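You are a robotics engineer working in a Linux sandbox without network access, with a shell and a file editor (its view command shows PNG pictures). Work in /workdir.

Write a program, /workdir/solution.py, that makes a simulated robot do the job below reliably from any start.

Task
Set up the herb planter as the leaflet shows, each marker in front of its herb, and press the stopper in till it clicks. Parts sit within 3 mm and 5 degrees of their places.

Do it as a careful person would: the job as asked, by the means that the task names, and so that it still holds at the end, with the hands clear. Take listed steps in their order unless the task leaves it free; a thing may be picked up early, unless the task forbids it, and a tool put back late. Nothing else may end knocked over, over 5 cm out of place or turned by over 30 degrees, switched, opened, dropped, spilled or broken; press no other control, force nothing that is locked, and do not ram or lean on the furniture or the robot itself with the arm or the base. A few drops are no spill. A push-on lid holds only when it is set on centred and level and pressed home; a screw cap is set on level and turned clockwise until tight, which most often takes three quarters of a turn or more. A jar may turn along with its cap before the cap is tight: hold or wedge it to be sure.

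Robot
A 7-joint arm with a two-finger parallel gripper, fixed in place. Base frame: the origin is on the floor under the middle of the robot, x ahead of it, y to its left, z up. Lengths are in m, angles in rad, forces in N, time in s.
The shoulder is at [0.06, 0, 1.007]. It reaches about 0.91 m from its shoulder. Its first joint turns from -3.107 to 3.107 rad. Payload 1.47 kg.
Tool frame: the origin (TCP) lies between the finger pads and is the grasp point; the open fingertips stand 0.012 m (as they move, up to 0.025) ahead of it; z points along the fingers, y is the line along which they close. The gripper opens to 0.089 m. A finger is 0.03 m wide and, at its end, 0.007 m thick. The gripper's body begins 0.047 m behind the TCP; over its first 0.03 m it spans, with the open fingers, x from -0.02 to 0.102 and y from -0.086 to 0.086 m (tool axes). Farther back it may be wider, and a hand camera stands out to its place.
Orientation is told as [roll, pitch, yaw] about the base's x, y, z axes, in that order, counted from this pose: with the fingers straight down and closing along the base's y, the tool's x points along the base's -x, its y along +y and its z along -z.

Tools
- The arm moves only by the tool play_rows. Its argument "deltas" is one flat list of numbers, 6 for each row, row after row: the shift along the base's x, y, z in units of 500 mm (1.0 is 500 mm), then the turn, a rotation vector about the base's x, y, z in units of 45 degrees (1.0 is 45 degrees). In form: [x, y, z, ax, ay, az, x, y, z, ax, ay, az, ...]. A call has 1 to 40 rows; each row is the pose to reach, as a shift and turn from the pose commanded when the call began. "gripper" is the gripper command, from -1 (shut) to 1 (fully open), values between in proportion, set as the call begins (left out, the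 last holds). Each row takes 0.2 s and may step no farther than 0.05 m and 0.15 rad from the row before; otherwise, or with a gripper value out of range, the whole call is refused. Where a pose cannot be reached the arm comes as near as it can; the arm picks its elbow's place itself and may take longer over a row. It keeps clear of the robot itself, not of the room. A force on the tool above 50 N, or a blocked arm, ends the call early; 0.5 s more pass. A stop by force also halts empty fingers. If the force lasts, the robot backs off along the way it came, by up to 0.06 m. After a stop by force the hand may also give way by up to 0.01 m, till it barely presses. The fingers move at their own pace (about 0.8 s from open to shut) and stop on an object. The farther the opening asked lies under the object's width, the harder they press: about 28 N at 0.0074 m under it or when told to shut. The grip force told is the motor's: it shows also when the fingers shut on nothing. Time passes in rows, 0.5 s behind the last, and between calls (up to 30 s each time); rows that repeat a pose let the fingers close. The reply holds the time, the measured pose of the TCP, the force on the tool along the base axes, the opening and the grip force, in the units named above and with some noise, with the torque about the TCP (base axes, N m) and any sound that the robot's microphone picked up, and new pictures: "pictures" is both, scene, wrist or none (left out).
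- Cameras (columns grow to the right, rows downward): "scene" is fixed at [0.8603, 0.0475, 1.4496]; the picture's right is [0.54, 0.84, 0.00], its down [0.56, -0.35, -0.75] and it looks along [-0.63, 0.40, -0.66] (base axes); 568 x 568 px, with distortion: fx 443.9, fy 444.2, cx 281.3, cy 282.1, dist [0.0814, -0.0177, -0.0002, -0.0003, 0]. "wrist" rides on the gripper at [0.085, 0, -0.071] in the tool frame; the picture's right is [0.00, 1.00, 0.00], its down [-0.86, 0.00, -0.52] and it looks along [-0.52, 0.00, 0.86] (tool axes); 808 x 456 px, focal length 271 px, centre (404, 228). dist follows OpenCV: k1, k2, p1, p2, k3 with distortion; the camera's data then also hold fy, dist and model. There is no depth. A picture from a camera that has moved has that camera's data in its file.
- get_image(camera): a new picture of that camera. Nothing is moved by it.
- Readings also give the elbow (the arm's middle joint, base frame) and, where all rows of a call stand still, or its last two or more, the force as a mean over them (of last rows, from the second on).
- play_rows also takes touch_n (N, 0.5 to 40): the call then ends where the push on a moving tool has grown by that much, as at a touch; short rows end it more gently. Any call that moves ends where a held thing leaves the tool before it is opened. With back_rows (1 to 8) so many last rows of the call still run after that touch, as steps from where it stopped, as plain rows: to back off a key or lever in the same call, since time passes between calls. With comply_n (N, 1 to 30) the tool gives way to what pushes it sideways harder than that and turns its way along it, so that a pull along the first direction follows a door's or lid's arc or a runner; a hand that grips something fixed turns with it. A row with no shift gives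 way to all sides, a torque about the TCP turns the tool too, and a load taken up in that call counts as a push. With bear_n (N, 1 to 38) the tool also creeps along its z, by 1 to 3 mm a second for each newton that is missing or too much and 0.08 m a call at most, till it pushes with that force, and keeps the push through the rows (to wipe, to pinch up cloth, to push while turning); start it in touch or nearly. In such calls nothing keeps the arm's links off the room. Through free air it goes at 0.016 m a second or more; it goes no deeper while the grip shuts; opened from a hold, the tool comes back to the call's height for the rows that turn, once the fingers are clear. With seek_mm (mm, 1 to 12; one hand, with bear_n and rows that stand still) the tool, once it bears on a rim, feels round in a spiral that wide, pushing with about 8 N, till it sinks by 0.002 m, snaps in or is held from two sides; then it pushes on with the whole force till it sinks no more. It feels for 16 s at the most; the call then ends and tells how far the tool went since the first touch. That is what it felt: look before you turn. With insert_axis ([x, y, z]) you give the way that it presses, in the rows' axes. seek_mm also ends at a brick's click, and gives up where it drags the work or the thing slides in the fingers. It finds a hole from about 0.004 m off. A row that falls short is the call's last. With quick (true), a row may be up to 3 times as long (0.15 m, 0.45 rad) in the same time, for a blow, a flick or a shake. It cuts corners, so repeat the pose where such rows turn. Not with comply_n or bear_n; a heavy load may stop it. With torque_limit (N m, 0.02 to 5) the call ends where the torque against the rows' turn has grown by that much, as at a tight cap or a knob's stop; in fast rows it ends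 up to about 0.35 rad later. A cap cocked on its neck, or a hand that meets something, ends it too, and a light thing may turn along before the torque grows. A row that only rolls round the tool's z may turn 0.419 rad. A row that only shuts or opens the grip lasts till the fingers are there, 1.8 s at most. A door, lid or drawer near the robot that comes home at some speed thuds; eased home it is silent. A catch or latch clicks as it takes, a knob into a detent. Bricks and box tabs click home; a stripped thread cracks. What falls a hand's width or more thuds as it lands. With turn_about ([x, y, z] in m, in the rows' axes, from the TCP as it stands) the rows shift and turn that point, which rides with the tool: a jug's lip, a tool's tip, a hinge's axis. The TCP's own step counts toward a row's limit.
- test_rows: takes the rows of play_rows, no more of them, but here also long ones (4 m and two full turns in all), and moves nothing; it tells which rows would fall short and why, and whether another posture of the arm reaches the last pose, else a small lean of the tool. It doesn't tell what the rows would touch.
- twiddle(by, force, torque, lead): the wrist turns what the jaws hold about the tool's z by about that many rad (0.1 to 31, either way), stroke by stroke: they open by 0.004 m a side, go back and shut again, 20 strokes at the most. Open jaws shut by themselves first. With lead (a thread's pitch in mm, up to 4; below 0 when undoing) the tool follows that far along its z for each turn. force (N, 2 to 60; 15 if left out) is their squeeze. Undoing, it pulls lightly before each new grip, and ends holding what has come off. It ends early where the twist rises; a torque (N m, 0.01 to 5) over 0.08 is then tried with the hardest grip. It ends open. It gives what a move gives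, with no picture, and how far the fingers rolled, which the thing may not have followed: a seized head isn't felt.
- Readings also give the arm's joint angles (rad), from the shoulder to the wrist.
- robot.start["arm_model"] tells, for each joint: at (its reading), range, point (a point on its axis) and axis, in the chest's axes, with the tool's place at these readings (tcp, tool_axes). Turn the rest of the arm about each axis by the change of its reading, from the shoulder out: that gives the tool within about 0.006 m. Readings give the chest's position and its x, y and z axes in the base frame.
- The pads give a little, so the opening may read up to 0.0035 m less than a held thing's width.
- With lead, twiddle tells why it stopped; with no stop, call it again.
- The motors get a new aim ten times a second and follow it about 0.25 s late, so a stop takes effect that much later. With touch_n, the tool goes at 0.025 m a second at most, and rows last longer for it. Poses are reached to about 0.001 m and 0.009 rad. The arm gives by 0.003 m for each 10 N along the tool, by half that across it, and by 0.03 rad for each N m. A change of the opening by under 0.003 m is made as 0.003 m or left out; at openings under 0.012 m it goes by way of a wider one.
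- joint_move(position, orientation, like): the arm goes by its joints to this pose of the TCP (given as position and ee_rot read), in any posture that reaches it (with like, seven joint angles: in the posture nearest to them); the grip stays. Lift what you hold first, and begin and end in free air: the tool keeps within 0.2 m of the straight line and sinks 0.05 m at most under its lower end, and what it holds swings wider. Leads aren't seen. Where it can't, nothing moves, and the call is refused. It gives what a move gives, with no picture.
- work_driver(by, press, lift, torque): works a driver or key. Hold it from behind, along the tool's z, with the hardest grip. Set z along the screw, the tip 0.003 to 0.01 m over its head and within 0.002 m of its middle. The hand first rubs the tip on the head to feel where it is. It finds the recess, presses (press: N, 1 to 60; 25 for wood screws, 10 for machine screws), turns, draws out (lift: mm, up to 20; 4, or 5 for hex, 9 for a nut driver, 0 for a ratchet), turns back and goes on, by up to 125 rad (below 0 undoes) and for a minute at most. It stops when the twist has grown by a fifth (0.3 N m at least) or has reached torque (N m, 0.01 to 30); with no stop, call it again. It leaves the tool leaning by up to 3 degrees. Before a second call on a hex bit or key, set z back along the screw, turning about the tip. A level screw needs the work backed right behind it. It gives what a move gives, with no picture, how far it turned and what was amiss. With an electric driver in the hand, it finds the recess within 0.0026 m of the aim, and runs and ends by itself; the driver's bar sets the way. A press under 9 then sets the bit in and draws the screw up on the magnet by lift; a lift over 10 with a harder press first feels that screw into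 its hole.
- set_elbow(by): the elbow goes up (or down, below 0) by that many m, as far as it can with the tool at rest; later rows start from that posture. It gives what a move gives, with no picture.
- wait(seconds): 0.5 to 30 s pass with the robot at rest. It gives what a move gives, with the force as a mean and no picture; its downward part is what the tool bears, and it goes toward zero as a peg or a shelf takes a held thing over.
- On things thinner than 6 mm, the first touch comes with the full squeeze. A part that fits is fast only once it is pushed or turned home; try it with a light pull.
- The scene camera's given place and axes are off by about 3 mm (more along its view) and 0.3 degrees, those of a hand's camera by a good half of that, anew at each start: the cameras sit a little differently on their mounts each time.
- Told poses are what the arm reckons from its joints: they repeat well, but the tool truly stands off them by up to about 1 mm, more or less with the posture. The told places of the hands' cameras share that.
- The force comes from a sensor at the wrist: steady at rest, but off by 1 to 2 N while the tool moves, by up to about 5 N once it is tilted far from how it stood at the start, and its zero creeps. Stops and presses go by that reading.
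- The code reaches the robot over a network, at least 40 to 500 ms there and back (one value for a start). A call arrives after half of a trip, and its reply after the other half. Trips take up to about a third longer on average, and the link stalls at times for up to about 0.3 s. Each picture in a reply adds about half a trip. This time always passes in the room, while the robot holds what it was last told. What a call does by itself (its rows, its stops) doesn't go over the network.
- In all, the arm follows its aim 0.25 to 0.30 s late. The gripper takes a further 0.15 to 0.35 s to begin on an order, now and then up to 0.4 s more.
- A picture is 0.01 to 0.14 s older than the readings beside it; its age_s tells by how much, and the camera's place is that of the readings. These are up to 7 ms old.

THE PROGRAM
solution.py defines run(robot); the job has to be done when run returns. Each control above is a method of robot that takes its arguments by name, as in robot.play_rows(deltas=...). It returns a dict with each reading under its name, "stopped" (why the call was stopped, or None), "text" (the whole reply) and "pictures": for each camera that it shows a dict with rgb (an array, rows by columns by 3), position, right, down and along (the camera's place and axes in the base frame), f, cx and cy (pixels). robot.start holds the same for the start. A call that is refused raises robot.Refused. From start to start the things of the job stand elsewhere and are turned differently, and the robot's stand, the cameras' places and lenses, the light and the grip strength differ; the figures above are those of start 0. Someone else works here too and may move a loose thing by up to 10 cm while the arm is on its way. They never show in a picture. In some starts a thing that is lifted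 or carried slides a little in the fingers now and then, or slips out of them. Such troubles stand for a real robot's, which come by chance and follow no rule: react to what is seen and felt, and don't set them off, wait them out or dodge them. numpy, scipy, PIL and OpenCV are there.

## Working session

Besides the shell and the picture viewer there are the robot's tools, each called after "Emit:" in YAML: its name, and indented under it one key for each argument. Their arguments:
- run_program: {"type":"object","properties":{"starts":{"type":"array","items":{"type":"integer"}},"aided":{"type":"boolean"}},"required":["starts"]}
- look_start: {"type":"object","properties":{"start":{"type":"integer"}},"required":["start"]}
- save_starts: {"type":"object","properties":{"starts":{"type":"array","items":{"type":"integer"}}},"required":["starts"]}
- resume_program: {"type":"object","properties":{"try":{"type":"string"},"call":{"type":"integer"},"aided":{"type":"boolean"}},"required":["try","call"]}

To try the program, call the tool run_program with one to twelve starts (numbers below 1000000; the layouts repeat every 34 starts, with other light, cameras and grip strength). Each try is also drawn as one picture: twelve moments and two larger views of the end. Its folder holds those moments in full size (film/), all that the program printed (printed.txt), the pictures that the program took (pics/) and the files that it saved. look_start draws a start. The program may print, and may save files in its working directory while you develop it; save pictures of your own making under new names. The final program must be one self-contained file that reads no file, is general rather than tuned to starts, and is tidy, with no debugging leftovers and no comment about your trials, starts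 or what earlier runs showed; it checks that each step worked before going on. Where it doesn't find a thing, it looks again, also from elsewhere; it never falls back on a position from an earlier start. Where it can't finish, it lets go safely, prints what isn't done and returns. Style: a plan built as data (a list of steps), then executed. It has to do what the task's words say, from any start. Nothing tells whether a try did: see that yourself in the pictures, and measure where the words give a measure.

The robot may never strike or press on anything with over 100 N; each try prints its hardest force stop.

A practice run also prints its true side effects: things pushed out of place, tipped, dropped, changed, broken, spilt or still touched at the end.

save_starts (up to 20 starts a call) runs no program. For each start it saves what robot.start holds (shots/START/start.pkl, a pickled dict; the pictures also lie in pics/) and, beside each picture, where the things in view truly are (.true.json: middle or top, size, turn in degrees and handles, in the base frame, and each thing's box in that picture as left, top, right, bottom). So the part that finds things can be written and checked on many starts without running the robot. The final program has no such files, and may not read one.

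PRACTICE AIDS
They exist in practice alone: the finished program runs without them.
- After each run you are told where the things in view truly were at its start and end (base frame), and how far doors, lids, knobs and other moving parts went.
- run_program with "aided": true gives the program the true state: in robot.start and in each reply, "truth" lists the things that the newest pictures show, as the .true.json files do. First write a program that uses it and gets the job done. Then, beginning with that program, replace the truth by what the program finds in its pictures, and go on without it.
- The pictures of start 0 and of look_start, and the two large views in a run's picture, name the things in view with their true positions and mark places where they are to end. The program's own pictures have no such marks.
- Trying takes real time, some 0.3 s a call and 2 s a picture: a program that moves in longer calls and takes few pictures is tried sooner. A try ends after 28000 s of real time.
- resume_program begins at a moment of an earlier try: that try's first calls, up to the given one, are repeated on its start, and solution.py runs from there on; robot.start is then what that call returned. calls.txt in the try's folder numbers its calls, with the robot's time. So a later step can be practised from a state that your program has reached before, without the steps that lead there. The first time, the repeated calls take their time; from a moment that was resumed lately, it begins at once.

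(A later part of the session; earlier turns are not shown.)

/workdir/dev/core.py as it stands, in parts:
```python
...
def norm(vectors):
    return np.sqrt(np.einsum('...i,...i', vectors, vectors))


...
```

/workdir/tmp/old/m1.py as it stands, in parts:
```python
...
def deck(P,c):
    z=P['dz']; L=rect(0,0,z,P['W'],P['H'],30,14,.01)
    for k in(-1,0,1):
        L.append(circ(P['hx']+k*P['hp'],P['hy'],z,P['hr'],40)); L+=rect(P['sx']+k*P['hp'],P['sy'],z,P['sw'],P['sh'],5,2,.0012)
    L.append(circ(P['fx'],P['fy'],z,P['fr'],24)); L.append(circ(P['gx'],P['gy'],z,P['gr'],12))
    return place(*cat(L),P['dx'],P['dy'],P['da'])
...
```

View /tmp/a.png

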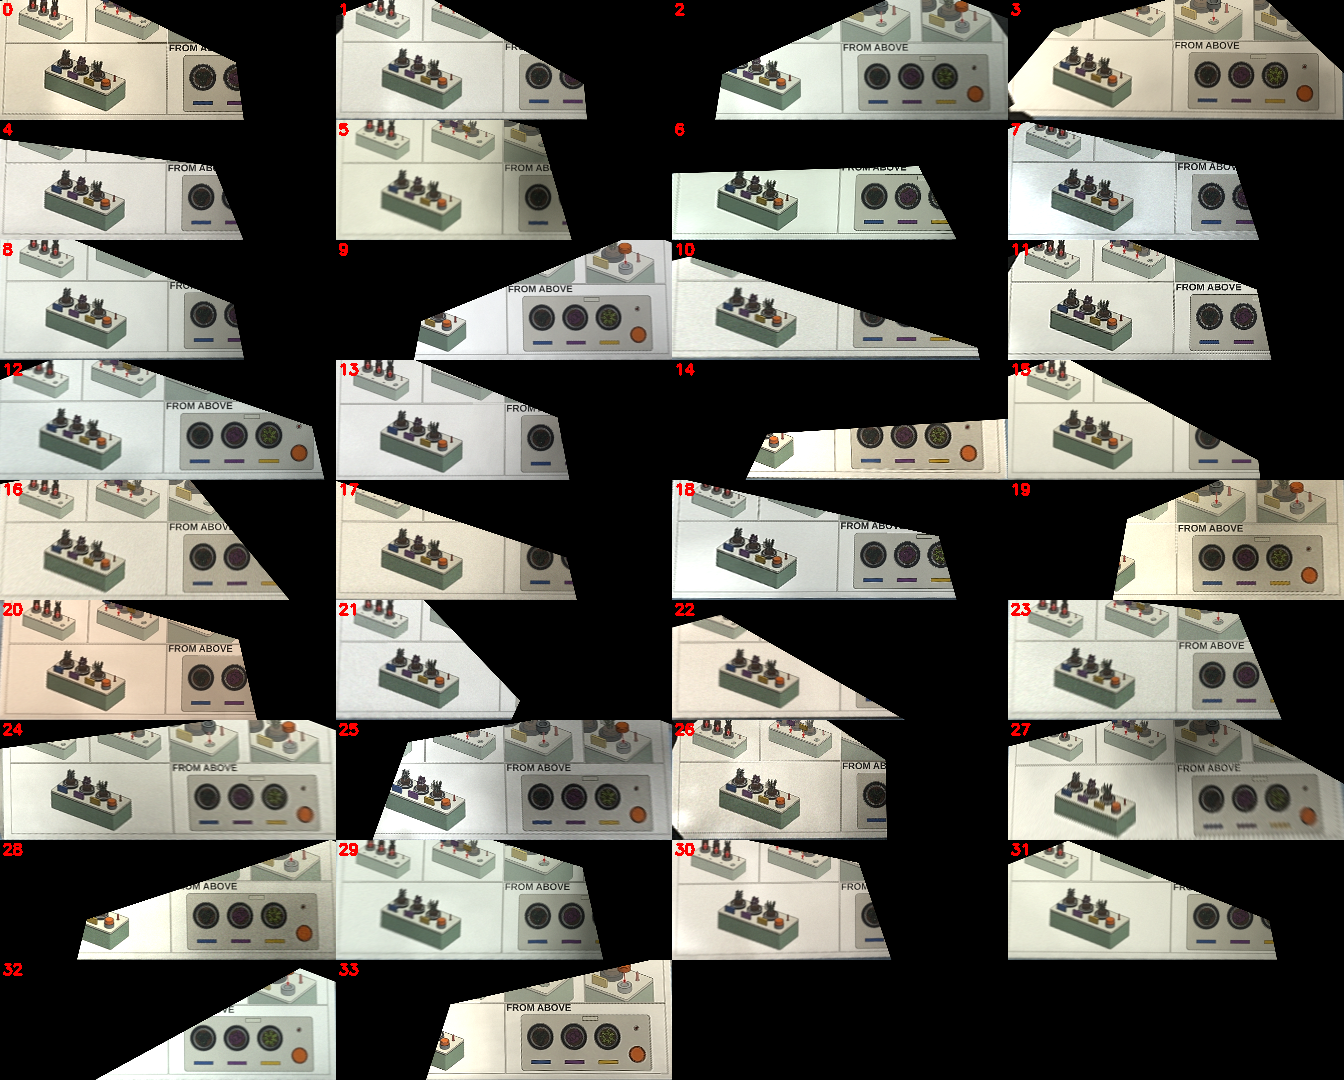

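Emit:
run_program:
  starts: [1000,1003,1007,1010,1014,1017,1021,1024,1028,1031]

```text
start 1000: the program ran to its end; ended at 764 s after 321 calls; force stops 0; side effects: none; picture: runs/032_start1000/film.png
truly, at the start (base frame, m): green herb planter middle [0.437, 0.36, 0.772], turned -47.0 degrees; water level float middle [0.428, 0.088, 0.784], turned -17.0 degrees; planter deck middle [0.308, 0.256, 0.757], turned -47.0 degrees; planting cup middle [0.064, 0.588, 0.766], turned -90.0 degrees; rosemary seedling middle [0.201, 0.428, 0.791], turned -136.0 degrees; rosemary marker middle [0.627, 0.169, 0.762], turned 35.0 degrees; planting cup middle [0.142, 0.369, 0.766], turned 126.0 degrees; purple basil seedling middle [0.44, 0.548, 0.791], turned 118.0 degrees; basil marker middle [0.52, 0.092, 0.762], turned 35.0 degrees; planting cup middle [0.173, 0.664, 0.766], turned 132.0 degrees; golden thyme seedling middle [0.331, 0.519, 0.791], turned 0.0 degrees; thyme marker middle [0.574, 0.13, 0.762], turned 35.0 degrees; filler neck middle [0.638, 0.002, 0.752], turned 122.0 degrees; filler stopper middle [0.499, 0.163, 0.749], turned -28.0 degrees; leaflet middle [0.613, 0.65, 0.873], turned -29.0 degrees
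truly, at the end (base frame, m): green herb planter middle [0.437, 0.36, 0.772], turned -47.0 degrees; water level float middle [0.531, 0.304, 0.789], turned 41.0 degrees; planter deck middle [0.437, 0.361, 0.815], turned -46.0 degrees; planting cup middle [0.428, 0.387, 0.797], turned -107.0 degrees; rosemary seedling middle [0.38, 0.438, 0.826], turned 163.0 degrees; planting cup middle [0.477, 0.336, 0.797], turned -132.0 degrees; purple basil seedling middle [0.428, 0.387, 0.826], turned -18.0 degrees; basil marker middle [0.391, 0.352, 0.815], turned 133.0 degrees; planting cup middle [0.38, 0.438, 0.797], turned 12.0 degrees; golden thyme seedling middle [0.477, 0.337, 0.826], turned -19.0 degrees; thyme marker middle [0.44, 0.3, 0.815], turned 134.0 degrees; filler neck middle [0.494, 0.267, 0.813], turned -164.0 degrees; filler stopper middle [0.494, 0.267, 0.83], turned 16.0 degrees; marker holder middle [0.574, 0.131, 0.749], turned -55.0 degrees
The herb planter is set up.

start 1003: the program ran to its end; ended at 840 s after 358 calls; force stops 0; side effects: none; picture: runs/032_start1003/film.png
truly, at the start (base frame, m): green herb planter middle [0.524, 0.145, 0.772], turned -97.0 degrees; water level float middle [0.308, -0.079, 0.784], turned -65.0 degrees; planter deck middle [0.351, 0.145, 0.757], turned -91.0 degrees; planting cup middle [0.356, 0.417, 0.766], turned 9.0 degrees; rosemary seedling middle [0.433, 0.391, 0.791], turned -145.0 degrees; rosemary marker middle [0.588, -0.256, 0.762], turned -23.0 degrees; planting cup middle [0.493, 0.547, 0.766], turned -110.0 degrees; purple basil seedling middle [0.628, 0.344, 0.791], turned -18.0 degrees; basil marker middle [0.467, -0.204, 0.762], turned -23.0 degrees; planting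 cup middle [0.7, 0.445, 0.766], turned 22.0 degrees; golden thyme seedling middle [0.326, 0.506, 0.791], turned 67.0 degrees; thyme marker middle [0.527, -0.23, 0.762], turned -23.0 degrees; filler neck middle [0.466, -0.106, 0.752], turned 39.0 degrees; filler stopper middle [0.647, -0.067, 0.749], turned -111.0 degrees; stock carton middle [0.39, 0.66, 0.751], turned 5.0 degrees
truly, at the end (base frame, m): green herb planter middle [0.524, 0.145, 0.772], turned -97.0 degrees; water level float middle [0.541, 0.036, 0.789], turned -26.0 degrees; planter deck middle [0.524, 0.145, 0.815], turned -96.0 degrees; planting cup middle [0.531, 0.1, 0.797], turned 124.0 degrees; rosemary seedling middle [0.547, 0.24, 0.826], turned -15.0 degrees; rosemary marker middle [0.495, 0.244, 0.815], turned -97.0 degrees; planting cup middle [0.54, 0.169, 0.797], turned 78.0 degrees; purple basil seedling middle [0.539, 0.169, 0.826], turned 171.0 degrees; basil marker middle [0.488, 0.175, 0.815], turned 84.0 degrees; planting cup middle [0.547, 0.239, 0.797], turned 137.0 degrees; golden thyme seedling middle [0.531, 0.1, 0.826], turned -60.0 degrees; thyme marker middle [0.48, 0.106, 0.815], turned -97.0 degrees; filler neck middle [0.489, 0.042, 0.813], turned 78.0 degrees; filler stopper middle [0.489, 0.042, 0.83], turned -70.0 degrees; leaflet middle [0.856, 0.047, 0.873], turned -109.0 degrees
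Trouble: a move was stopped in row 8: the held thing left the tool
The herb planter is set up.

start 1007: the program ran to its end; ended at 827 s after 331 calls; force stops 0; side effects: none; picture: runs/032_start1007/film.png
truly, at the start (base frame, m): green herb planter middle [0.47, 0.357, 0.772], turned -45.0 degrees; water level float middle [0.55, 0.134, 0.784], turned -45.0 degrees; planter deck middle [0.32, 0.273, 0.757], turned -50.0 degrees; planting cup middle [0.143, 0.398, 0.766], turned 104.0 degrees; rosemary seedling middle [0.2, 0.627, 0.791], turned 37.0 degrees; rosemary marker middle [0.712, 0.135, 0.762], turned 33.0 degrees; planting cup middle [0.422, 0.657, 0.766], turned -96.0 degrees; purple basil seedling middle [0.283, 0.47, 0.791], turned 36.0 degrees; basil marker middle [0.602, 0.062, 0.762], turned 33.0 degrees; planting cup middle [0.575, 0.409, 0.766], turned 115.0 degrees; golden thyme seedling middle [0.081, 0.54, 0.791], turned 128.0 degrees; thyme marker middle [0.657, 0.098, 0.762], turned 33.0 degrees; filler neck middle [0.459, 0.137, 0.752], turned -24.0 degrees; filler stopper middle [0.642, 0.232, 0.749], turned 27.0 degrees; stock carton middle [-0.014, 0.636, 0.751], turned 50.0 degrees; butter portion middle [0.081, 0.725, 0.751], turned 35.0 degrees
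truly, at the end (base frame, m): green herb planter middle [0.47, 0.357, 0.772], turned -45.0 degrees; water level float middle [0.566, 0.303, 0.789], turned -9.0 degrees; planter deck middle [0.471, 0.357, 0.815], turned -45.0 degrees; planting cup middle [0.412, 0.433, 0.797], turned 44.0 degrees; rosemary seedling middle [0.412, 0.434, 0.826], turned -41.0 degrees; rosemary marker middle [0.376, 0.397, 0.815], turned -45.0 degrees; planting cup middle [0.463, 0.384, 0.797], turned -156.0 degrees; purple basil seedling middle [0.462, 0.384, 0.826], turned 20.0 degrees; basil marker middle [0.425, 0.347, 0.815], turned -45.0 degrees; planting cup middle [0.512, 0.334, 0.797], turned 26.0 degrees; golden thyme seedling middle [0.512, 0.333, 0.826], turned -131.0 degrees; thyme marker middle [0.475, 0.297, 0.815], turned 136.0 degrees; filler neck middle [0.53, 0.265, 0.813], turned 21.0 degrees; filler stopper middle [0.53, 0.265, 0.83], turned 88.0 degrees
The herb planter is set up.

start 1010: the program ran to its end; ended at 698 s after 306 calls; force stops 0; side effects: none; picture: runs/032_start1010/film.png
truly, at the start (base frame, m): green herb planter middle [0.543, 0.288, 0.772], turned -45.0 degrees; water level float middle [0.663, 0.063, 0.784], turned -68.0 degrees; planter deck middle [0.412, 0.218, 0.757], turned -44.0 degrees; planting cup middle [0.24, 0.605, 0.766], turned 112.0 degrees; rosemary seedling middle [0.24, 0.352, 0.791], turned -134.0 degrees; rosemary marker middle [0.75, 0.054, 0.762], turned 60.0 degrees; planting cup middle [0.492, 0.514, 0.766], turned -161.0 degrees; purple basil seedling middle [0.342, 0.515, 0.791], turned -170.0 degrees; basil marker middle [0.684, -0.061, 0.762], turned 60.0 degrees; planting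 cup middle [0.165, 0.393, 0.766], turned -61.0 degrees; golden thyme seedling middle [0.396, 0.438, 0.791], turned -92.0 degrees; thyme marker middle [0.717, -0.004, 0.762], turned 60.0 degrees; filler neck middle [0.733, 0.167, 0.752], turned -64.0 degrees; filler stopper middle [0.706, 0.306, 0.749], turned -8.0 degrees; marker holder middle [0.717, -0.004, 0.749], turned -30.0 degrees
truly, at the end (base frame, m): green herb planter middle [0.543, 0.288, 0.772], turned -45.0 degrees; water level float middle [0.639, 0.235, 0.789], turned -8.0 degrees; planter deck middle [0.544, 0.288, 0.815], turned -45.0 degrees; planting cup middle [0.584, 0.265, 0.797], turned -68.0 degrees; rosemary seedling middle [0.484, 0.364, 0.826], turned 167.0 degrees; rosemary marker middle [0.449, 0.327, 0.815], turned 136.0 degrees; planting cup middle [0.534, 0.315, 0.797], turned 80.0 degrees; purple basil seedling middle [0.534, 0.315, 0.826], turned 177.0 degrees; basil marker middle [0.498, 0.277, 0.815], turned 136.0 degrees; planting cup middle [0.485, 0.365, 0.797], turned -122.0 degrees; golden thyme seedling middle [0.584, 0.265, 0.826], turned 13.0 degrees; thyme marker middle [0.548, 0.229, 0.815], turned 136.0 degrees; filler neck middle [0.603, 0.197, 0.813], turned -122.0 degrees; filler stopper middle [0.603, 0.197, 0.83], turned -68.0 degrees; leaflet middle [0.831, 0.449, 0.873], turned -32.0 degrees
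truly, parts that move: brown mailer right inner wall turns from 90 (shut) to 0 (open) degrees: 0 at the start, 0 to 0 on the way, 0 at the end
The herb planter is set up.

start 1014: the program ran to its end; ended at 741 s after 312 calls; force stops 0; side effects: none; picture: runs/032_start1014/film.png
truly, at the start (base frame, m): green herb planter middle [0.455, 0.472, 0.772], turned -40.0 degrees; water level float middle [0.482, 0.223, 0.784], turned -54.0 degrees; planter deck middle [0.345, 0.331, 0.757], turned -56.0 degrees; planting cup middle [0.206, 0.664, 0.766], turned -112.0 degrees; rosemary seedling middle [0.314, 0.593, 0.791], turned -58.0 degrees; rosemary marker middle [0.712, 0.331, 0.762], turned 32.0 degrees; planting cup middle [0.123, 0.569, 0.766], turned -141.0 degrees; purple basil seedling middle [0.315, 0.756, 0.791], turned -48.0 degrees; basil marker middle [0.6, 0.262, 0.762], turned 32.0 degrees; planting cup middle [0.068, 0.627, 0.766], turned 38.0 degrees; golden thyme seedling middle [0.181, 0.504, 0.791], turned 21.0 degrees; thyme marker middle [0.656, 0.296, 0.762], turned 32.0 degrees; filler neck middle [0.512, 0.175, 0.752], turned 19.0 degrees; filler stopper middle [0.632, 0.396, 0.749], turned 61.0 degrees
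truly, at the end (base frame, m): green herb planter middle [0.455, 0.472, 0.772], turned -40.0 degrees; water level float middle [0.556, 0.426, 0.789], turned -4.0 degrees; planter deck middle [0.455, 0.472, 0.815], turned -40.0 degrees; planting cup middle [0.39, 0.543, 0.797], turned 133.0 degrees; rosemary seedling middle [0.39, 0.543, 0.826], turned 113.0 degrees; rosemary marker middle [0.357, 0.503, 0.815], turned -40.0 degrees; planting cup middle [0.498, 0.453, 0.797], turned -31.0 degrees; purple basil seedling middle [0.444, 0.498, 0.826], turned 46.0 degrees; basil marker middle [0.411, 0.458, 0.815], turned 142.0 degrees; planting cup middle [0.443, 0.498, 0.797], turned -117.0 degrees; golden thyme seedling middle [0.497, 0.454, 0.826], turned -49.0 degrees; thyme marker middle [0.465, 0.413, 0.815], turned 140.0 degrees; filler neck middle [0.522, 0.386, 0.813], turned 69.0 degrees; filler stopper middle [0.522, 0.386, 0.83], turned 96.0 degrees; marker holder middle [0.656, 0.296, 0.749], turned -58.0 degrees
The herb planter is set up.

start 1017: the program ran to its end; ended at 807 s after 310 calls; force stops 0; side effects: none; picture: runs/032_start1017/film.png
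truly, at the start (base frame, m): green herb planter middle [0.585, 0.17, 0.772], turned -90.0 degrees; water level float middle [0.477, -0.042, 0.784], turned -77.0 degrees; planter deck middle [0.422, 0.139, 0.757], turned 79.0 degrees; planting cup middle [0.386, 0.471, 0.766], turned -70.0 degrees; rosemary seedling middle [0.589, 0.392, 0.791], turned -36.0 degrees; rosemary marker middle [0.549, -0.099, 0.762], turned 12.0 degrees; planting cup middle [0.712, 0.223, 0.766], turned -153.0 degrees; purple basil seedling middle [0.692, 0.123, 0.791], turned 28.0 degrees; basil marker middle [0.42, -0.125, 0.762], turned 12.0 degrees; planting cup middle [0.527, 0.565, 0.766], turned -43.0 degrees; golden thyme seedling middle [0.399, 0.344, 0.791], turned 33.0 degrees; thyme marker middle [0.485, -0.112, 0.762], turned 12.0 degrees; filler neck middle [0.698, -0.109, 0.752], turned -114.0 degrees; filler stopper middle [0.717, -0.023, 0.749], turned -61.0 degrees; marker holder middle [0.485, -0.112, 0.749], turned -78.0 degrees
truly, at the end (base frame, m): green herb planter middle [0.585, 0.17, 0.772], turned -90.0 degrees; water level float middle [0.615, 0.065, 0.789], turned -50.0 degrees; planter deck middle [0.586, 0.171, 0.815], turned -90.0 degrees; planting cup middle [0.599, 0.266, 0.797], turned -10.0 degrees; rosemary seedling middle [0.598, 0.267, 0.826], turned 112.0 degrees; rosemary marker middle [0.546, 0.266, 0.815], turned -89.0 degrees; planting cup middle [0.598, 0.126, 0.797], turned -137.0 degrees; purple basil seedling middle [0.598, 0.197, 0.826], turned 176.0 degrees; basil marker middle [0.546, 0.195, 0.815], turned 90.0 degrees; planting cup middle [0.597, 0.197, 0.797], turned -143.0 degrees; golden thyme seedling middle [0.598,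 0.126, 0.826], turned 153.0 degrees; thyme marker middle [0.545, 0.126, 0.815], turned 91.0 degrees; filler neck middle [0.563, 0.065, 0.813], turned -93.0 degrees; filler stopper middle [0.563, 0.065, 0.83], turned 118.0 degrees; marker holder middle [0.484, -0.112, 0.749], turned -78.0 degrees; leaflet middle [0.908, 0.159, 0.873], turned -97.0 degrees
The herb planter is set up.

start 1021: the program ran to its end; ended at 796 s after 310 calls; force stops 0; side effects: none; picture: runs/032_start1021/film.png
truly, at the start (base frame, m): green herb planter middle [0.485, -0.08, 0.772], turned -90.0 degrees; water level float middle [0.395, -0.295, 0.784], turned -71.0 degrees; planter deck middle [0.319, -0.115, 0.757], turned 104.0 degrees; planting cup middle [0.688, 0.208, 0.766], turned -62.0 degrees; rosemary seedling middle [0.29, 0.128, 0.791], turned -107.0 degrees; rosemary marker middle [0.421, -0.363, 0.762], turned 8.0 degrees; planting cup middle [0.383, 0.161, 0.766], turned -22.0 degrees; purple basil seedling middle [0.62, 0.065, 0.791], turned -7.0 degrees; basil marker middle [0.291, -0.382, 0.762], turned 8.0 degrees; planting cup middle [0.518, 0.138, 0.766], turned -54.0 degrees; golden thyme seedling middle [0.339, 0.246, 0.791], turned 11.0 degrees; thyme marker middle [0.356, -0.373, 0.762], turned 8.0 degrees; filler neck middle [0.523, -0.489, 0.752], turned 104.0 degrees; filler stopper middle [0.449, -0.299, 0.749], turned 43.0 degrees; marker holder middle [0.356, -0.373, 0.749], turned -82.0 degrees; leaflet middle [0.797, -0.094, 0.873], turned -84.0 degrees
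truly, at the end (base frame, m): green herb planter middle [0.485, -0.08, 0.772], turned -90.0 degrees; water level float middle [0.515, -0.185, 0.789], turned -13.0 degrees; planter deck middle [0.486, -0.079, 0.815], turned -90.0 degrees; planting cup middle [0.498, 0.016, 0.797], turned 117.0 degrees; rosemary seedling middle [0.498, 0.016, 0.826], turned 61.0 degrees; rosemary marker middle [0.446, 0.015, 0.815], turned 91.0 degrees; planting cup middle [0.498, -0.054, 0.797], turned 142.0 degrees; purple basil seedling middle [0.498, -0.054, 0.826], turned -140.0 degrees; basil marker middle [0.446, -0.055, 0.815], turned 90.0 degrees; planting cup middle [0.498, -0.124, 0.797], turned 79.0 degrees; golden thyme seedling middle [0.498, -0.124, 0.826], turned -36.0 degrees; thyme marker middle [0.446, -0.125, 0.815], turned 91.0 degrees; filler neck middle [0.462, -0.186, 0.813], turned -180.0 degrees; filler stopper middle [0.462, -0.186, 0.83], turned 88.0 degrees; marker holder middle [0.355, -0.373, 0.749], turned -82.0 degrees; leaflet middle [0.797, -0.094, 0.873], turned -84.0 degrees
truly, parts that move: brown mailer right inner wall turns from 90 (shut) to 0 (open) degrees: 0 at the start, 0 to 0 on the way, 0 at the end
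The herb planter is set up.

start 1024: the program ran to its end; ended at 711 s after 310 calls; force stops 0; side effects: none; picture: runs/032_start1024/film.png
truly, at the start (base frame, m): green herb planter middle [0.425, 0.499, 0.772], turned -37.0 degrees; water level float middle [0.471, 0.203, 0.784], turned -40.0 degrees; planter deck middle [0.33, 0.319, 0.757], turned -39.0 degrees; planting cup middle [0.202, 0.468, 0.766], turned 23.0 degrees; rosemary seedling middle [0.041, 0.583, 0.791], turned 149.0 degrees; rosemary marker middle [0.663, 0.242, 0.762], turned 46.0 degrees; planting cup middle [0.368, 0.745, 0.766], turned 14.0 degrees; purple basil seedling middle [0.074, 0.673, 0.791], turned -137.0 degrees; basil marker middle [0.571, 0.147, 0.762], turned 46.0 degrees; planting cup middle [0.208, 0.598, 0.766], turned 141.0 degrees; golden thyme seedling middle [0.145, 0.656, 0.791], turned 32.0 degrees; thyme marker middle [0.617, 0.195, 0.762], turned 46.0 degrees; filler neck middle [0.534, 0.236, 0.752], turned -98.0 degrees; filler stopper middle [0.608, 0.272, 0.749], turned -56.0 degrees; marker holder middle [0.617, 0.195, 0.749], turned -44.0 degrees
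truly, at the end (base frame, m): green herb planter middle [0.425, 0.499, 0.772], turned -37.0 degrees; planter deck middle [0.425, 0.499, 0.815], turned -37.0 degrees; planting cup middle [0.467, 0.481, 0.797], turned 135.0 degrees; rosemary seedling middle [0.356, 0.566, 0.826], turned 82.0 degrees; rosemary marker middle [0.325, 0.524, 0.815], turned -36.0 degrees; planting cup middle [0.356, 0.565, 0.797], turned -82.0 degrees; purple basil seedling middle [0.412, 0.524, 0.826], turned 36.0 degrees; basil marker middle [0.382, 0.482, 0.815], turned 144.0 degrees; planting cup middle [0.412, 0.523, 0.797], turned 135.0 degrees; golden thyme seedling middle [0.468, 0.482, 0.826], turned -33.0 degrees; thyme marker middle [0.437, 0.44, 0.815], turned 142.0 degrees; filler neck middle [0.495, 0.415, 0.813], turned -45.0 degrees; filler stopper middle [0.495, 0.415, 0.83], turned -17.0 degrees; marker holder middle [0.617, 0.194, 0.749], turned -44.0 degrees; leaflet middle [0.716, 0.567, 0.873], turned -65.0 degrees
The herb planter is set up.

start 1028: the program ran to its end; ended at 762 s after 304 calls; force stops 0; side effects: none; picture: runs/032_start1028/film.png
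truly, at the start (base frame, m): green herb planter middle [0.366, 0.428, 0.772], turned -46.0 degrees; water level float middle [0.382, 0.168, 0.784], turned -33.0 degrees; planter deck middle [0.272, 0.302, 0.757], turned -45.0 degrees; planting cup middle [0.312, 0.8, 0.766], turned 114.0 degrees; rosemary seedling middle [0.055, 0.614, 0.791], turned 37.0 degrees; rosemary marker middle [0.66, 0.273, 0.762], turned 73.0 degrees; planting cup middle [0.113, 0.459, 0.766], turned 89.0 degrees; purple basil seedling middle [0.279, 0.641, 0.791], turned 28.0 degrees; basil marker middle [0.622, 0.147, 0.762], turned 73.0 degrees; planting cup middle [0.434, 0.541, 0.766], turned -40.0 degrees; golden thyme seedling middle [0.131, 0.603, 0.791], turned 54.0 degrees; thyme marker middle [0.641, 0.21, 0.762], turned 73.0 degrees; filler neck middle [0.578, 0.39, 0.752], turned 159.0 degrees; filler stopper middle [0.515, 0.316, 0.749], turned -49.0 degrees
truly, at the end (base frame, m): green herb planter middle [0.366, 0.428, 0.772], turned -46.0 degrees; water level float middle [0.461, 0.373, 0.789], turned 12.0 degrees; planter deck middle [0.367, 0.429, 0.815], turned -46.0 degrees; planting cup middle [0.31, 0.506, 0.797], turned 38.0 degrees; rosemary seedling middle [0.309, 0.506, 0.826], turned -26.0 degrees; rosemary marker middle [0.273, 0.469, 0.815], turned 134.0 degrees; planting cup middle [0.357, 0.455, 0.797], turned 61.0 degrees; purple basil seedling middle [0.358, 0.455, 0.826], turned 71.0 degrees; basil marker middle [0.321, 0.419, 0.815], turned 134.0 degrees; planting cup middle [0.406, 0.405, 0.797], turned 49.0 degrees; golden thyme seedling middle [0.406, 0.404, 0.826], turned 159.0 degrees; thyme marker middle [0.37, 0.369, 0.815], turned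 134.0 degrees; filler neck middle [0.424, 0.336, 0.813], turned 157.0 degrees; filler stopper middle [0.424, 0.336, 0.83], turned -20.0 degrees; marker holder middle [0.641, 0.21, 0.749], turned -17.0 degrees
The herb planter is set up.

start 1031: the program ran to its end; ended at 809 s after 326 calls; force stops 0; side effects: none; picture: runs/032_start1031/film.png
truly, at the start (base frame, m): green herb planter middle [0.439, 0.445, 0.772], turned -37.0 degrees; water level float middle [0.406, 0.135, 0.784], turned -28.0 degrees; planter deck middle [0.313, 0.324, 0.757], turned 146.0 degrees; planting cup middle [0.08, 0.406, 0.766], turned -131.0 degrees; rosemary seedling middle [0.107, 0.713, 0.791], turned 60.0 degrees; rosemary marker middle [0.587, 0.169, 0.762], turned 26.0 degrees; planting cup middle [0.076, 0.593, 0.766], turned -23.0 degrees; purple basil seedling middle [0.157, 0.655, 0.791], turned 66.0 degrees; basil marker middle [0.468, 0.11, 0.762], turned 26.0 degrees; planting cup middle [0.221, 0.574, 0.766], turned -91.0 degrees; golden thyme seedling middle [0.154, 0.507, 0.791], turned 122.0 degrees; thyme marker middle [0.528, 0.139, 0.762], turned 26.0 degrees; filler neck middle [0.603, 0.306, 0.752], turned -1.0 degrees; filler stopper middle [0.635, 0.357, 0.749], turned -41.0 degrees
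truly, at the end (base frame, m): green herb planter middle [0.439, 0.445, 0.772], turned -37.0 degrees; water level float middle [0.542, 0.405, 0.789], turned 27.0 degrees; planter deck middle [0.438, 0.446, 0.815], turned -37.0 degrees; planting cup middle [0.481, 0.427, 0.797], turned 42.0 degrees; rosemary seedling middle [0.369, 0.512, 0.826], turned 95.0 degrees; rosemary marker middle [0.338, 0.471, 0.815], turned -37.0 degrees; planting cup middle [0.369, 0.512, 0.797], turned -86.0 degrees; purple basil seedling middle [0.425, 0.47, 0.826], turned 59.0 degrees; basil marker middle [0.394, 0.429, 0.815], turned 144.0 degrees; planting cup middle [0.425, 0.47, 0.797], turned -99.0 degrees; golden thyme seedling middle [0.481, 0.428, 0.826], turned -123.0 degrees; thyme marker middle [0.45, 0.387, 0.815], turned 144.0 degrees; filler neck middle [0.51, 0.363, 0.813], turned 53.0 degrees; filler stopper middle [0.51, 0.363, 0.83], turned 13.0 degrees; leaflet middle [0.651, 0.531, 0.873], turned -44.0 degrees; marker holder middle [0.527, 0.139, 0.749], turned -64.0 degrees
Trouble: the fingers missed the thyme cup
The herb planter is set up.
```

```bash
cd /workdir; cat > dev/meas32.py <<'E'
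import numpy as np
# planter x,y,yaw | float, deck(x,y,yaw), cups R B T, seedlings R B T, markers R B T (x,y,yaw), neck, stopper  (mm)
D={
1000:[(437,360,-47),(531,304),(437,361,-46),(380,438),(428,387),(477,336),(380,438),(428,387),(477,337),None,(391,352,133),(440,300,134),(494,267),(494,267)],
1003:[(524,145,-97),(541,36),(524,145,-96),(547,239),(540,169),(531,100),(547,240),(539,169),(531,100),(495,244,-97),(488,175,84),(480,106,-97),(489,42),(489,42)],
1007:[(470,357,-45),(566,303),(471,357,-45),(412,433),(463,384),(512,334),(412,434),(462,384),(512,333),(376,397,-45),(425,347,-45),(475,297,136),(530,265),(530,265)],
1010:[(543,288,-45),(639,235),(544,288,-45),(485,365),(534,315),(584,265),(484,364),(534,315),(584,265),(449,327,136),(498,277,136),(548,229,136),(603,197),(603,197)],
1014:[(455,472,-40),(556,426),(455,472,-40),(390,543),(443,498),(498,453),(390,543),(444,498),(497,454),(357,503,-40),(411,458,142),(465,413,140),(522,386),(522,386)],
1017:[(585,170,-90),(615,65),(586,171,-90),(599,266),(597,197),(598,126),(598,267),(598,197),(598,126),(546,266,-89),(546,195,90),(545,126,91),(563,65),(563,65)],
1021:[(485,-80,-90),(515,-185),(486,-79,-90),(498,16),(498,-54),(498,-124),(498,16),(498,-54),(498,-124),(446,15,91),(446,-55,90),(446,-125,91),(462,-186),(462,-186)],
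1024:[(425,499,-37),None,(425,499,-37),(356,565),(412,523),(467,481),(356,566),(412,524),(468,482),(325,524,-36),(382,482,144),(437,440,142),(495,415),(495,415)],
1028:[(366,428,-46),(461,373),(367,429,-46),(310,506),(357,455),(406,405),(309,506),(358,455),(406,404),(273,469,134),(321,419,134),(370,369,134),(424,336),(424,336)],
1031:[(439,445,-37),(542,405),(438,446,-37),(369,512),(425,470),(481,427),(369,512),(425,470),(481,428),(338,471,-37),(394,429,144),(450,387,144),(510,363),(510,363)]}
H=[(-95,12),(-25,12),(45,12)]
S=[(106,30),(0,0),*H,*H,*[(x,-40) for x,_ in H],(106,-24),(106,-24)]
for k,(p,*parts) in D.items():
    a=np.radians(p[2]); R=np.array([[np.cos(a),-np.sin(a)],[np.sin(a),np.cos(a)]])
    e=[np.linalg.norm(R.T@(np.array(q[:2])-p[:2])-s) if q else np.nan for q,s in zip(parts,S)]
    t=[abs((q[2]-p[2]+90)%180-90) for q in parts if q and len(q)==3]
    print(k,np.round(e,1),'max %.1f mm, %d deg'%(np.nanmax(e),max(t)))
E
dev/py dev/meas32.py; grep -n -i "left the tool\|snap\|thud" runs/032_start10*/calls.txt | cut -c1-220
```

```text
1000 [1.1 1.  1.  0.9 0.9 1.  0.9 1.8 nan 1.  1.6 2.4 2.4] max 2.4 mm, 1 deg
1003 [0.2 0.  1.3 1.2 1.3 2.2 0.7 1.3 0.9 0.7 1.4 1.9 1.9] max 2.2 mm, 1 deg
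1007 [0.3 1.  0.8 2.3 1.7 1.5 1.5 1.8 1.8 1.1 1.5 2.  2. ] max 2.3 mm, 1 deg
1010 [0.8 1.  1.5 0.9 0.8 0.5 0.9 0.8 1.5 1.  1.8 2.2 2.2] max 2.2 mm, 1 deg
1014 [1.  0.  0.7 0.9 1.1 0.7 0.9 1.7 0.8 1.  1.4 1.3 1.3] max 1.7 mm, 2 deg
1017 [1.  1.4 2.2 2.  1.4 2.2 2.2 1.4 1.4 1.  1.  2.2 2.2] max 2.2 mm, 1 deg
1021 [1.  1.4 1.4 1.4 1.4 1.4 1.4 1.4 1.  1.  1.  1.  1. ] max 1.4 mm, 1 deg
1024 [nan 0.  0.8 0.7 1.3 0.4 0.5 0.5 0.2 1.  0.1 1.1 1.1] max 1.3 mm, 1 deg
1028 [0.5 1.4 1.9 0.7 1.  1.4 1.  0.1 1.8 1.4 1.9 1.9 1.9] max 1.9 mm, 0 deg
1031 [0.3 1.4 1.4 1.3 1.3 1.4 1.3 1.3 1.3 1.3 1.3 1.2 1.2] max 1.4 mm, 1 deg
```

View /workdir/runs/032_start1003/film.png

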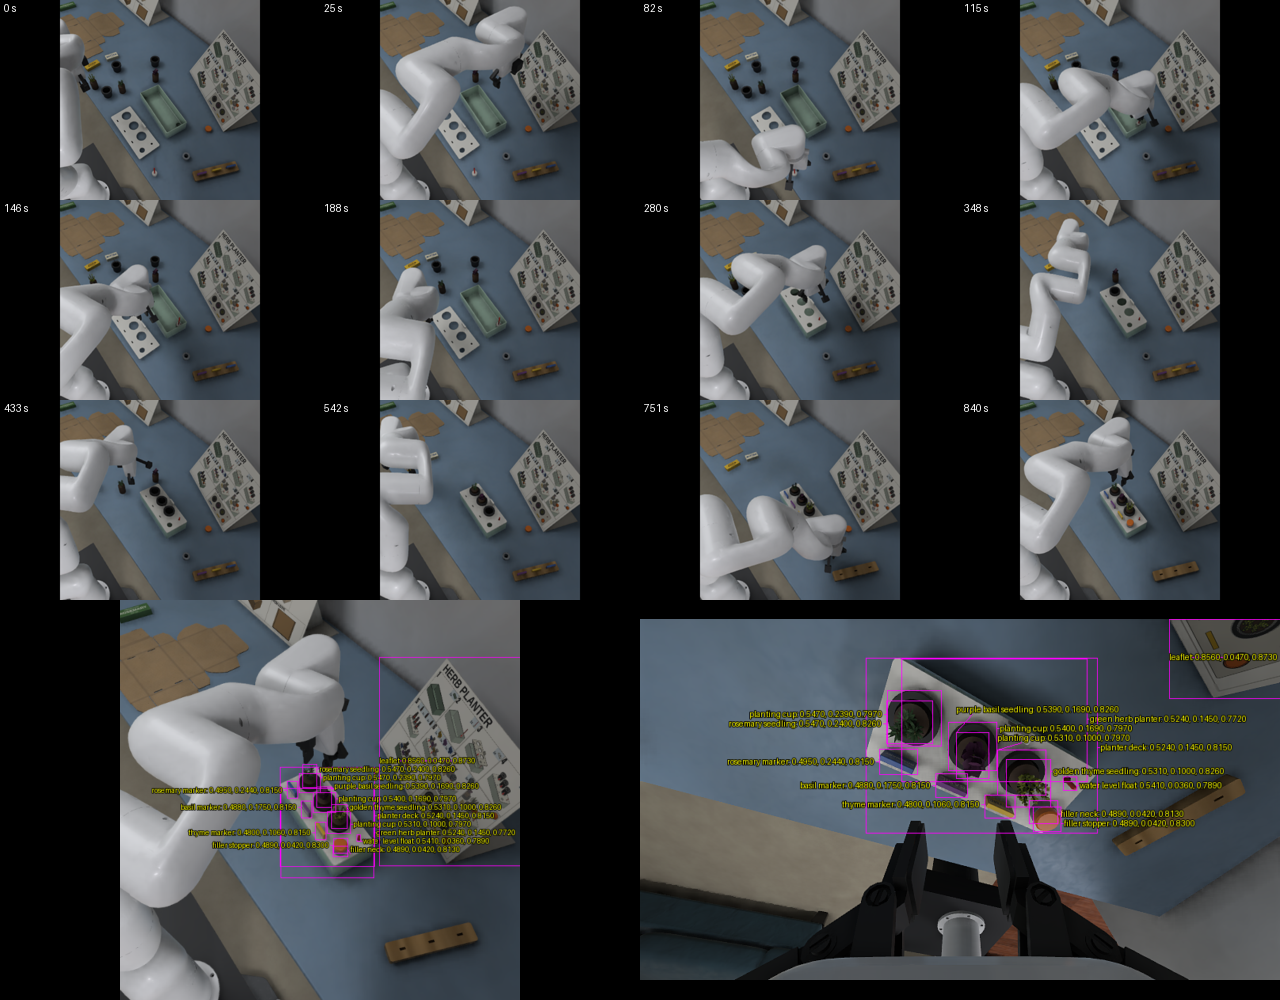

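```bash
cd /workdir; head -5 runs/032_start1003/calls.txt | cut -c1-250; grep -n -i "stop\|left" runs/032_start1003/calls.txt | cut -c1-200 | head -40; cat dev/strip.py; ls runs/032_start1003/pics | grep png | tr '\n' ' '; echo; ls runs/032_start1031/pics | grep png | tr '\n' ' '; echo;  ls runs/032_start1000/pics | grep png | tail -4; ls runs/032_start1024/pics | grep png | tail -4
```

```text
1 5.5 s joint_move
2 6.9 s play_rows
3 7.8 s play_rows
4 10.1 s play_rows
5 11.0 s play_rows
from replay import *
r=sys.argv[1]; S=states(r); ims=[]
for p in map(int,sys.argv[2:]):
    s=S[p]; v=view(s); im=cv2.imread(s['file'])
    im=np.clip(255*(im/255.)**0.7,0,255).astype(np.uint8)
    x0,y0=254,130; im=cv2.resize(im[y0:y0+260,x0:x0+300],None,fx=1.5,fy=1.5,interpolation=cv2.INTER_CUBIC)
    if s['load']:
        T=s['tool']@s['held']; m=STEPS[s['load']].model
        for x,y in (v.project(facing_edges(v.eye,m,T)[0])-(x0,y0))*1.5: cv2.circle(im,(int(x),int(y)),1,(0,255,0),-1)
    cv2.putText(im,'p%d w%.1f z%.0f'%(p,s['opening']*1000,s['tool'][2,3]*1000),(4,16),0,0.55,(0,255,255),1)
    ims.append(im)
while len(ims)%3: ims.append(0*ims[0])
cv2.imwrite('/tmp/a.png',np.vstack([np.hstack(ims[i:i+3]) for i in range(0,len(ims),3)]))
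000_scene.png 000_wrist.png 004_wrist.png 006_wrist.png 009_wrist.png 013_wrist.png 016_wrist.png 018_wrist.png 021_wrist.png 023_wrist.png 026_wrist.png 029_wrist.png 031_wrist.png 038_wrist.png 041_wrist.png 047_wrist.png 052_wrist.png 055_wrist.png 057_wrist.png 062_wrist.png 064_wrist.png 067_wrist.png 071_wrist.png 076_wrist.png 081_wrist.png 085_wrist.png 088_wrist.png 093_wrist.png 100_wrist.png 103_wrist.png 106_wrist.png 109_wrist.png 112_wrist.png 115_wrist.png 119_wrist.png 122_wrist.png 127_wrist.png 130_wrist.png 133_wrist.png 135_wrist.png 137_wrist.png 139_wrist.png 144_wrist.png 149_wrist.png 152_wrist.png 157_wrist.png 160_wrist.png 163_wrist.png 168_wrist.png 174_wrist.png 177_wrist.png 182_wrist.png 186_wrist.png 189_wrist.png 194_wrist.png 197_wrist.png 201_wrist.png 205_wrist.png 210_wrist.png 212_wrist.png 217_wrist.png 222_wrist.png 226_wrist.png 231_wrist.png 233_wrist.png 238_wrist.png 240_wrist.png 244_wrist.png 248_wrist.png 253_wrist.png 255_wrist.png 260_wrist.png 262_wrist.png 267_wrist.png 271_wrist.png 275_wrist.png 277_wrist.png 283_wrist.png 285_wrist.png 288_wrist.png 291_wrist.png 296_wrist.png 300_wrist.png 302_wrist.png 307_wrist.png 310_wrist.png 314_wrist.png 317_wrist.png 321_wrist.png 325_wrist.png 327_wrist.png 331_wrist.png 335_wrist.png 338_wrist.png 342_wrist.png 346_wrist.png 348_wrist.png 353_wrist.png 356_wrist.png 360_wrist.png 364_wrist.png 367_wrist.png 369_wrist.png 373_wrist.png 376_wrist.png 379_wrist.png 384_wrist.png 387_wrist.png 389_wrist.png 394_wrist.png 396_wrist.png 398_wrist.png 400_wrist.png 403_wrist.png 405_wrist.png 
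000_scene.png 000_wrist.png 004_wrist.png 006_wrist.png 009_wrist.png 013_wrist.png 016_wrist.png 018_wrist.png 021_wrist.png 023_wrist.png 026_wrist.png 029_wrist.png 031_wrist.png 036_wrist.png 039_wrist.png 045_wrist.png 049_wrist.png 051_wrist.png 054_wrist.png 060_wrist.png 066_wrist.png 070_wrist.png 074_wrist.png 080_wrist.png 083_wrist.png 085_wrist.png 091_wrist.png 096_wrist.png 099_wrist.png 104_wrist.png 108_wrist.png 110_wrist.png 116_wrist.png 122_wrist.png 125_wrist.png 130_wrist.png 133_wrist.png 135_wrist.png 141_wrist.png 145_wrist.png 148_wrist.png 152_wrist.png 159_wrist.png 163_wrist.png 166_wrist.png 170_wrist.png 175_wrist.png 178_wrist.png 183_wrist.png 188_wrist.png 192_wrist.png 196_wrist.png 198_wrist.png 204_wrist.png 206_wrist.png 210_wrist.png 215_wrist.png 218_wrist.png 220_wrist.png 226_wrist.png 228_wrist.png 231_wrist.png 236_wrist.png 241_wrist.png 243_wrist.png 248_wrist.png 251_wrist.png 255_wrist.png 258_wrist.png 262_wrist.png 266_wrist.png 268_wrist.png 272_wrist.png 276_wrist.png 279_wrist.png 284_wrist.png 287_wrist.png 289_wrist.png 294_wrist.png 298_wrist.png 301_wrist.png 305_wrist.png 309_wrist.png 311_wrist.png 316_wrist.png 318_wrist.png 321_wrist.png 324_wrist.png 329_wrist.png 332_wrist.png 334_wrist.png 339_wrist.png 342_wrist.png 346_wrist.png 350_wrist.png 353_wrist.png 355_wrist.png 360_wrist.png 362_wrist.png 365_wrist.png 367_wrist.png 369_wrist.png 371_wrist.png 
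358_wrist.png
361_wrist.png
364_wrist.png
366_wrist.png
345_wrist.png
347_wrist.png
349_wrist.png
351_wrist.png
```

```bash
cd /workdir; cat > dev/mont.py <<'E'
import sys,cv2,numpy as np
out=sys.argv[1]; ims=[]
for a in sys.argv[2:]:
    r,ps=a.split(':')
    for p in ps.split(','):
        im=cv2.imread(f'/workdir/runs/{r}/pics/{int(p):03d}_wrist.png')
        im=np.clip(255*(im/255.)**0.7,0,255).astype(np.uint8)
        im=cv2.resize(im[:400,104:704],None,fx=0.66,fy=0.66,interpolation=cv2.INTER_AREA)
        cv2.putText(im,f'{r[9:]} #{p}',(4,16),0,0.55,(0,255,255),1); ims.append(im)
while len(ims)%3: ims.append(0*ims[0])
cv2.imwrite(out,np.vstack([np.hstack(ims[i:i+3]) for i in range(0,len(ims),3)]))
E
dev/py dev/mont.py /tmp/a.png 032_start1003:41,47,52,55,57,62,64,67,71,76,81,85; dev/py dev/mont.py /tmp/b.png 032_start1031:141,145,148,152,159,163 032_start1000:361,364,366 032_start1024:347,349,351
```

```text
(no output)
```

View /tmp/a.png

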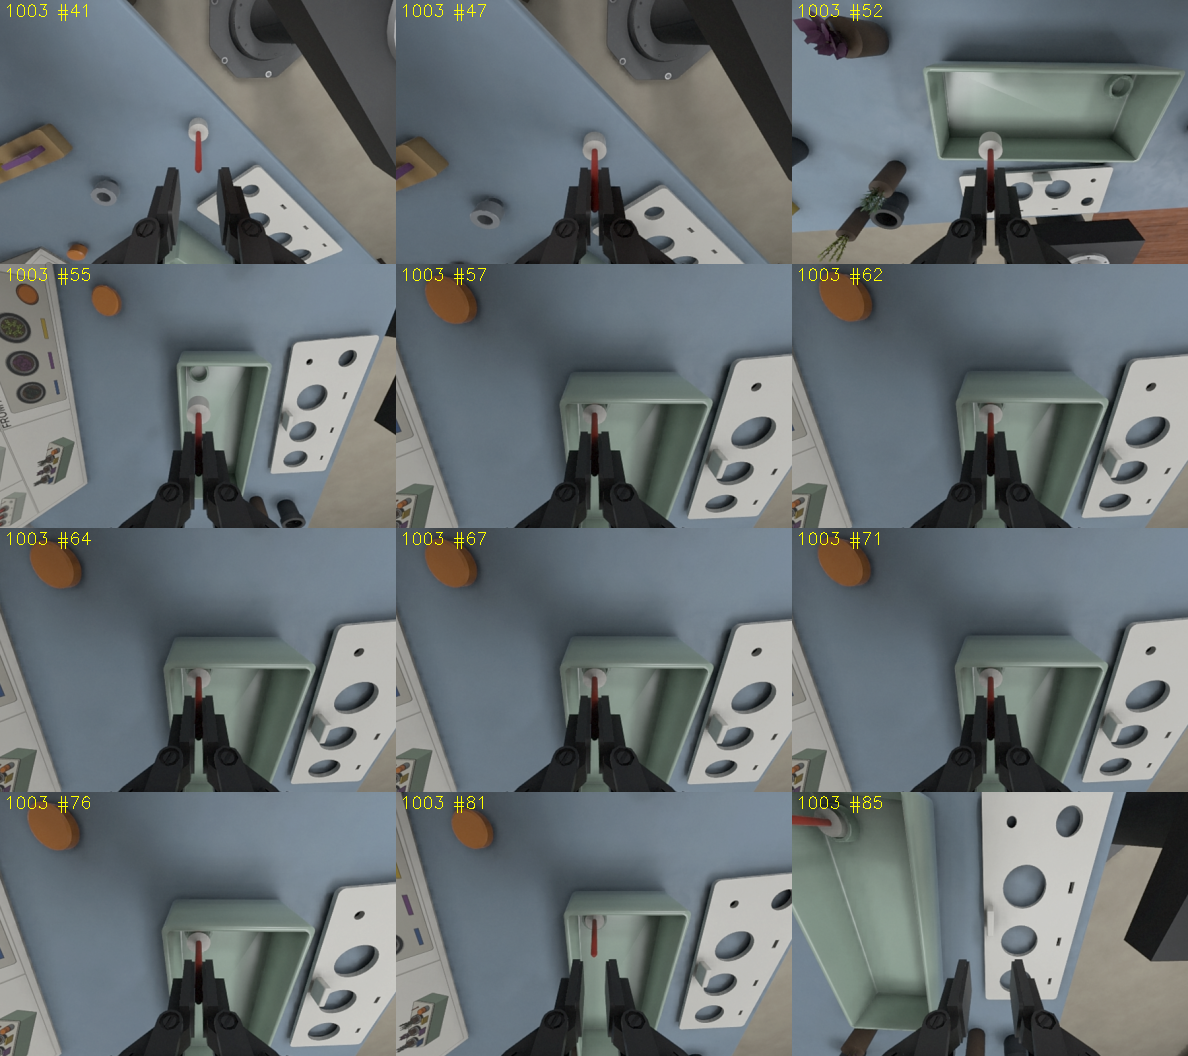

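View /tmp/b.png

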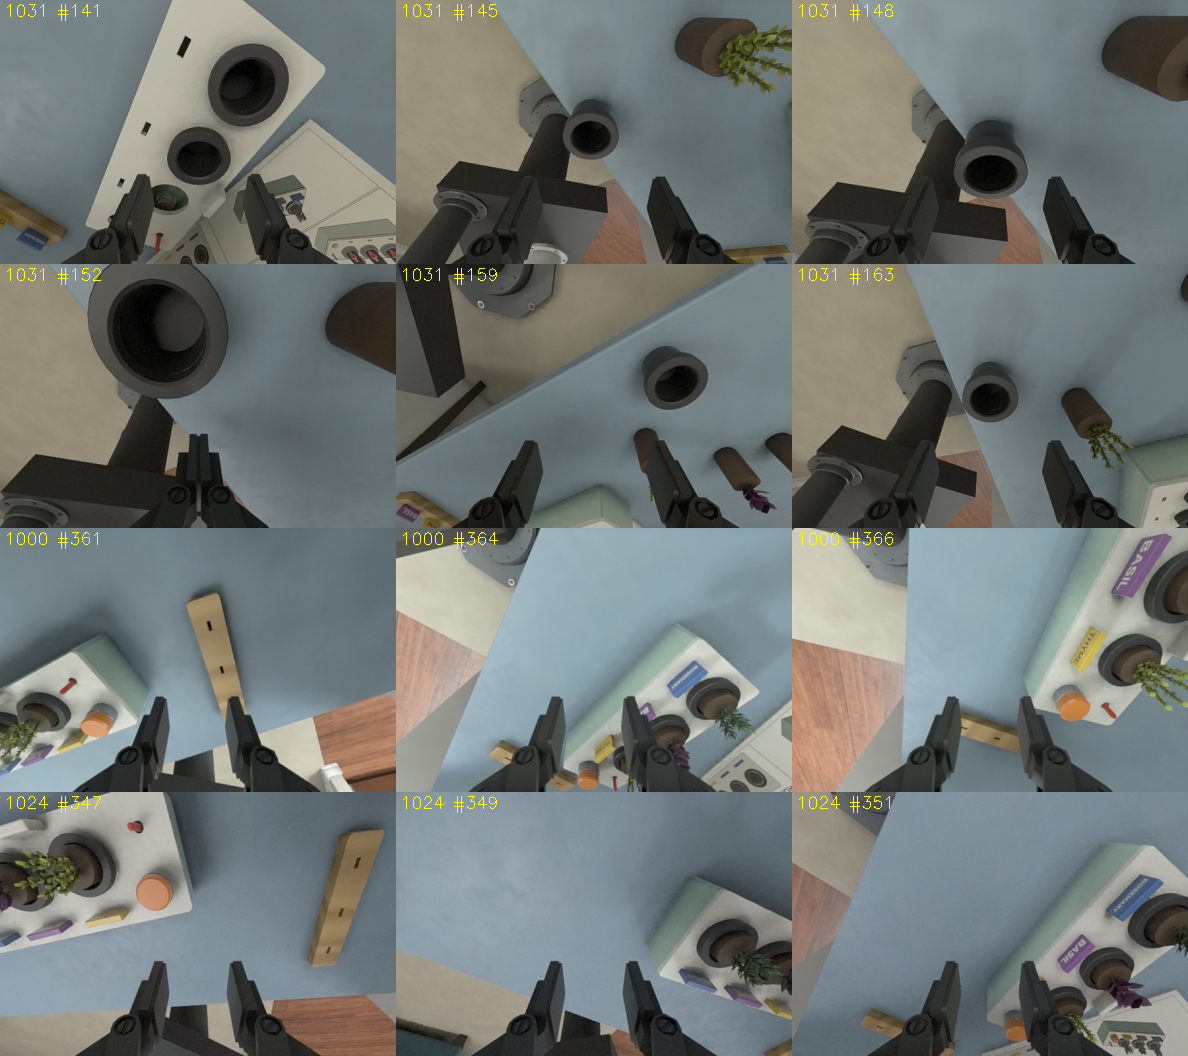

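```bash
cd /workdir; sed -n 44,72p runs/032_start1003/calls.txt | tr '\n' ';'; dev/py dev/mont.py /tmp/a.png 032_start1003:106,109,112,115,119,122,127,130,133,135,137,139; dev/py dev/mont.py /tmp/b.png 032_start1003:267,271,275,277,283,285,288,291,296,300,302,307
```

```text
44 113.6 s play_rows;45 115.3 s play_rows;46 116.4 s play_rows;47 117.8 s play_rows;48 118.7 s play_rows;49 120.2 s play_rows;50 121.1 s play_rows;51 122.5 s play_rows;52 123.5 s play_rows;53 125.2 s play_rows;54 126.3 s play_rows;55 127.6 s play_rows;56 128.5 s play_rows;57 130.2 s play_rows;58 131.3 s play_rows;59 132.6 s play_rows;60 133.5 s play_rows;61 136.2 s play_rows;62 137.5 s play_rows;63 140.3 s play_rows;64 141.2 s play_rows;65 143.5 s play_rows;66 146.0 s play_rows;67 146.9 s play_rows;68 148.4 s play_rows;69 152.4 s play_rows;70 153.4 s play_rows;71 154.8 s play_rows;72 157.2 s play_rows;
```

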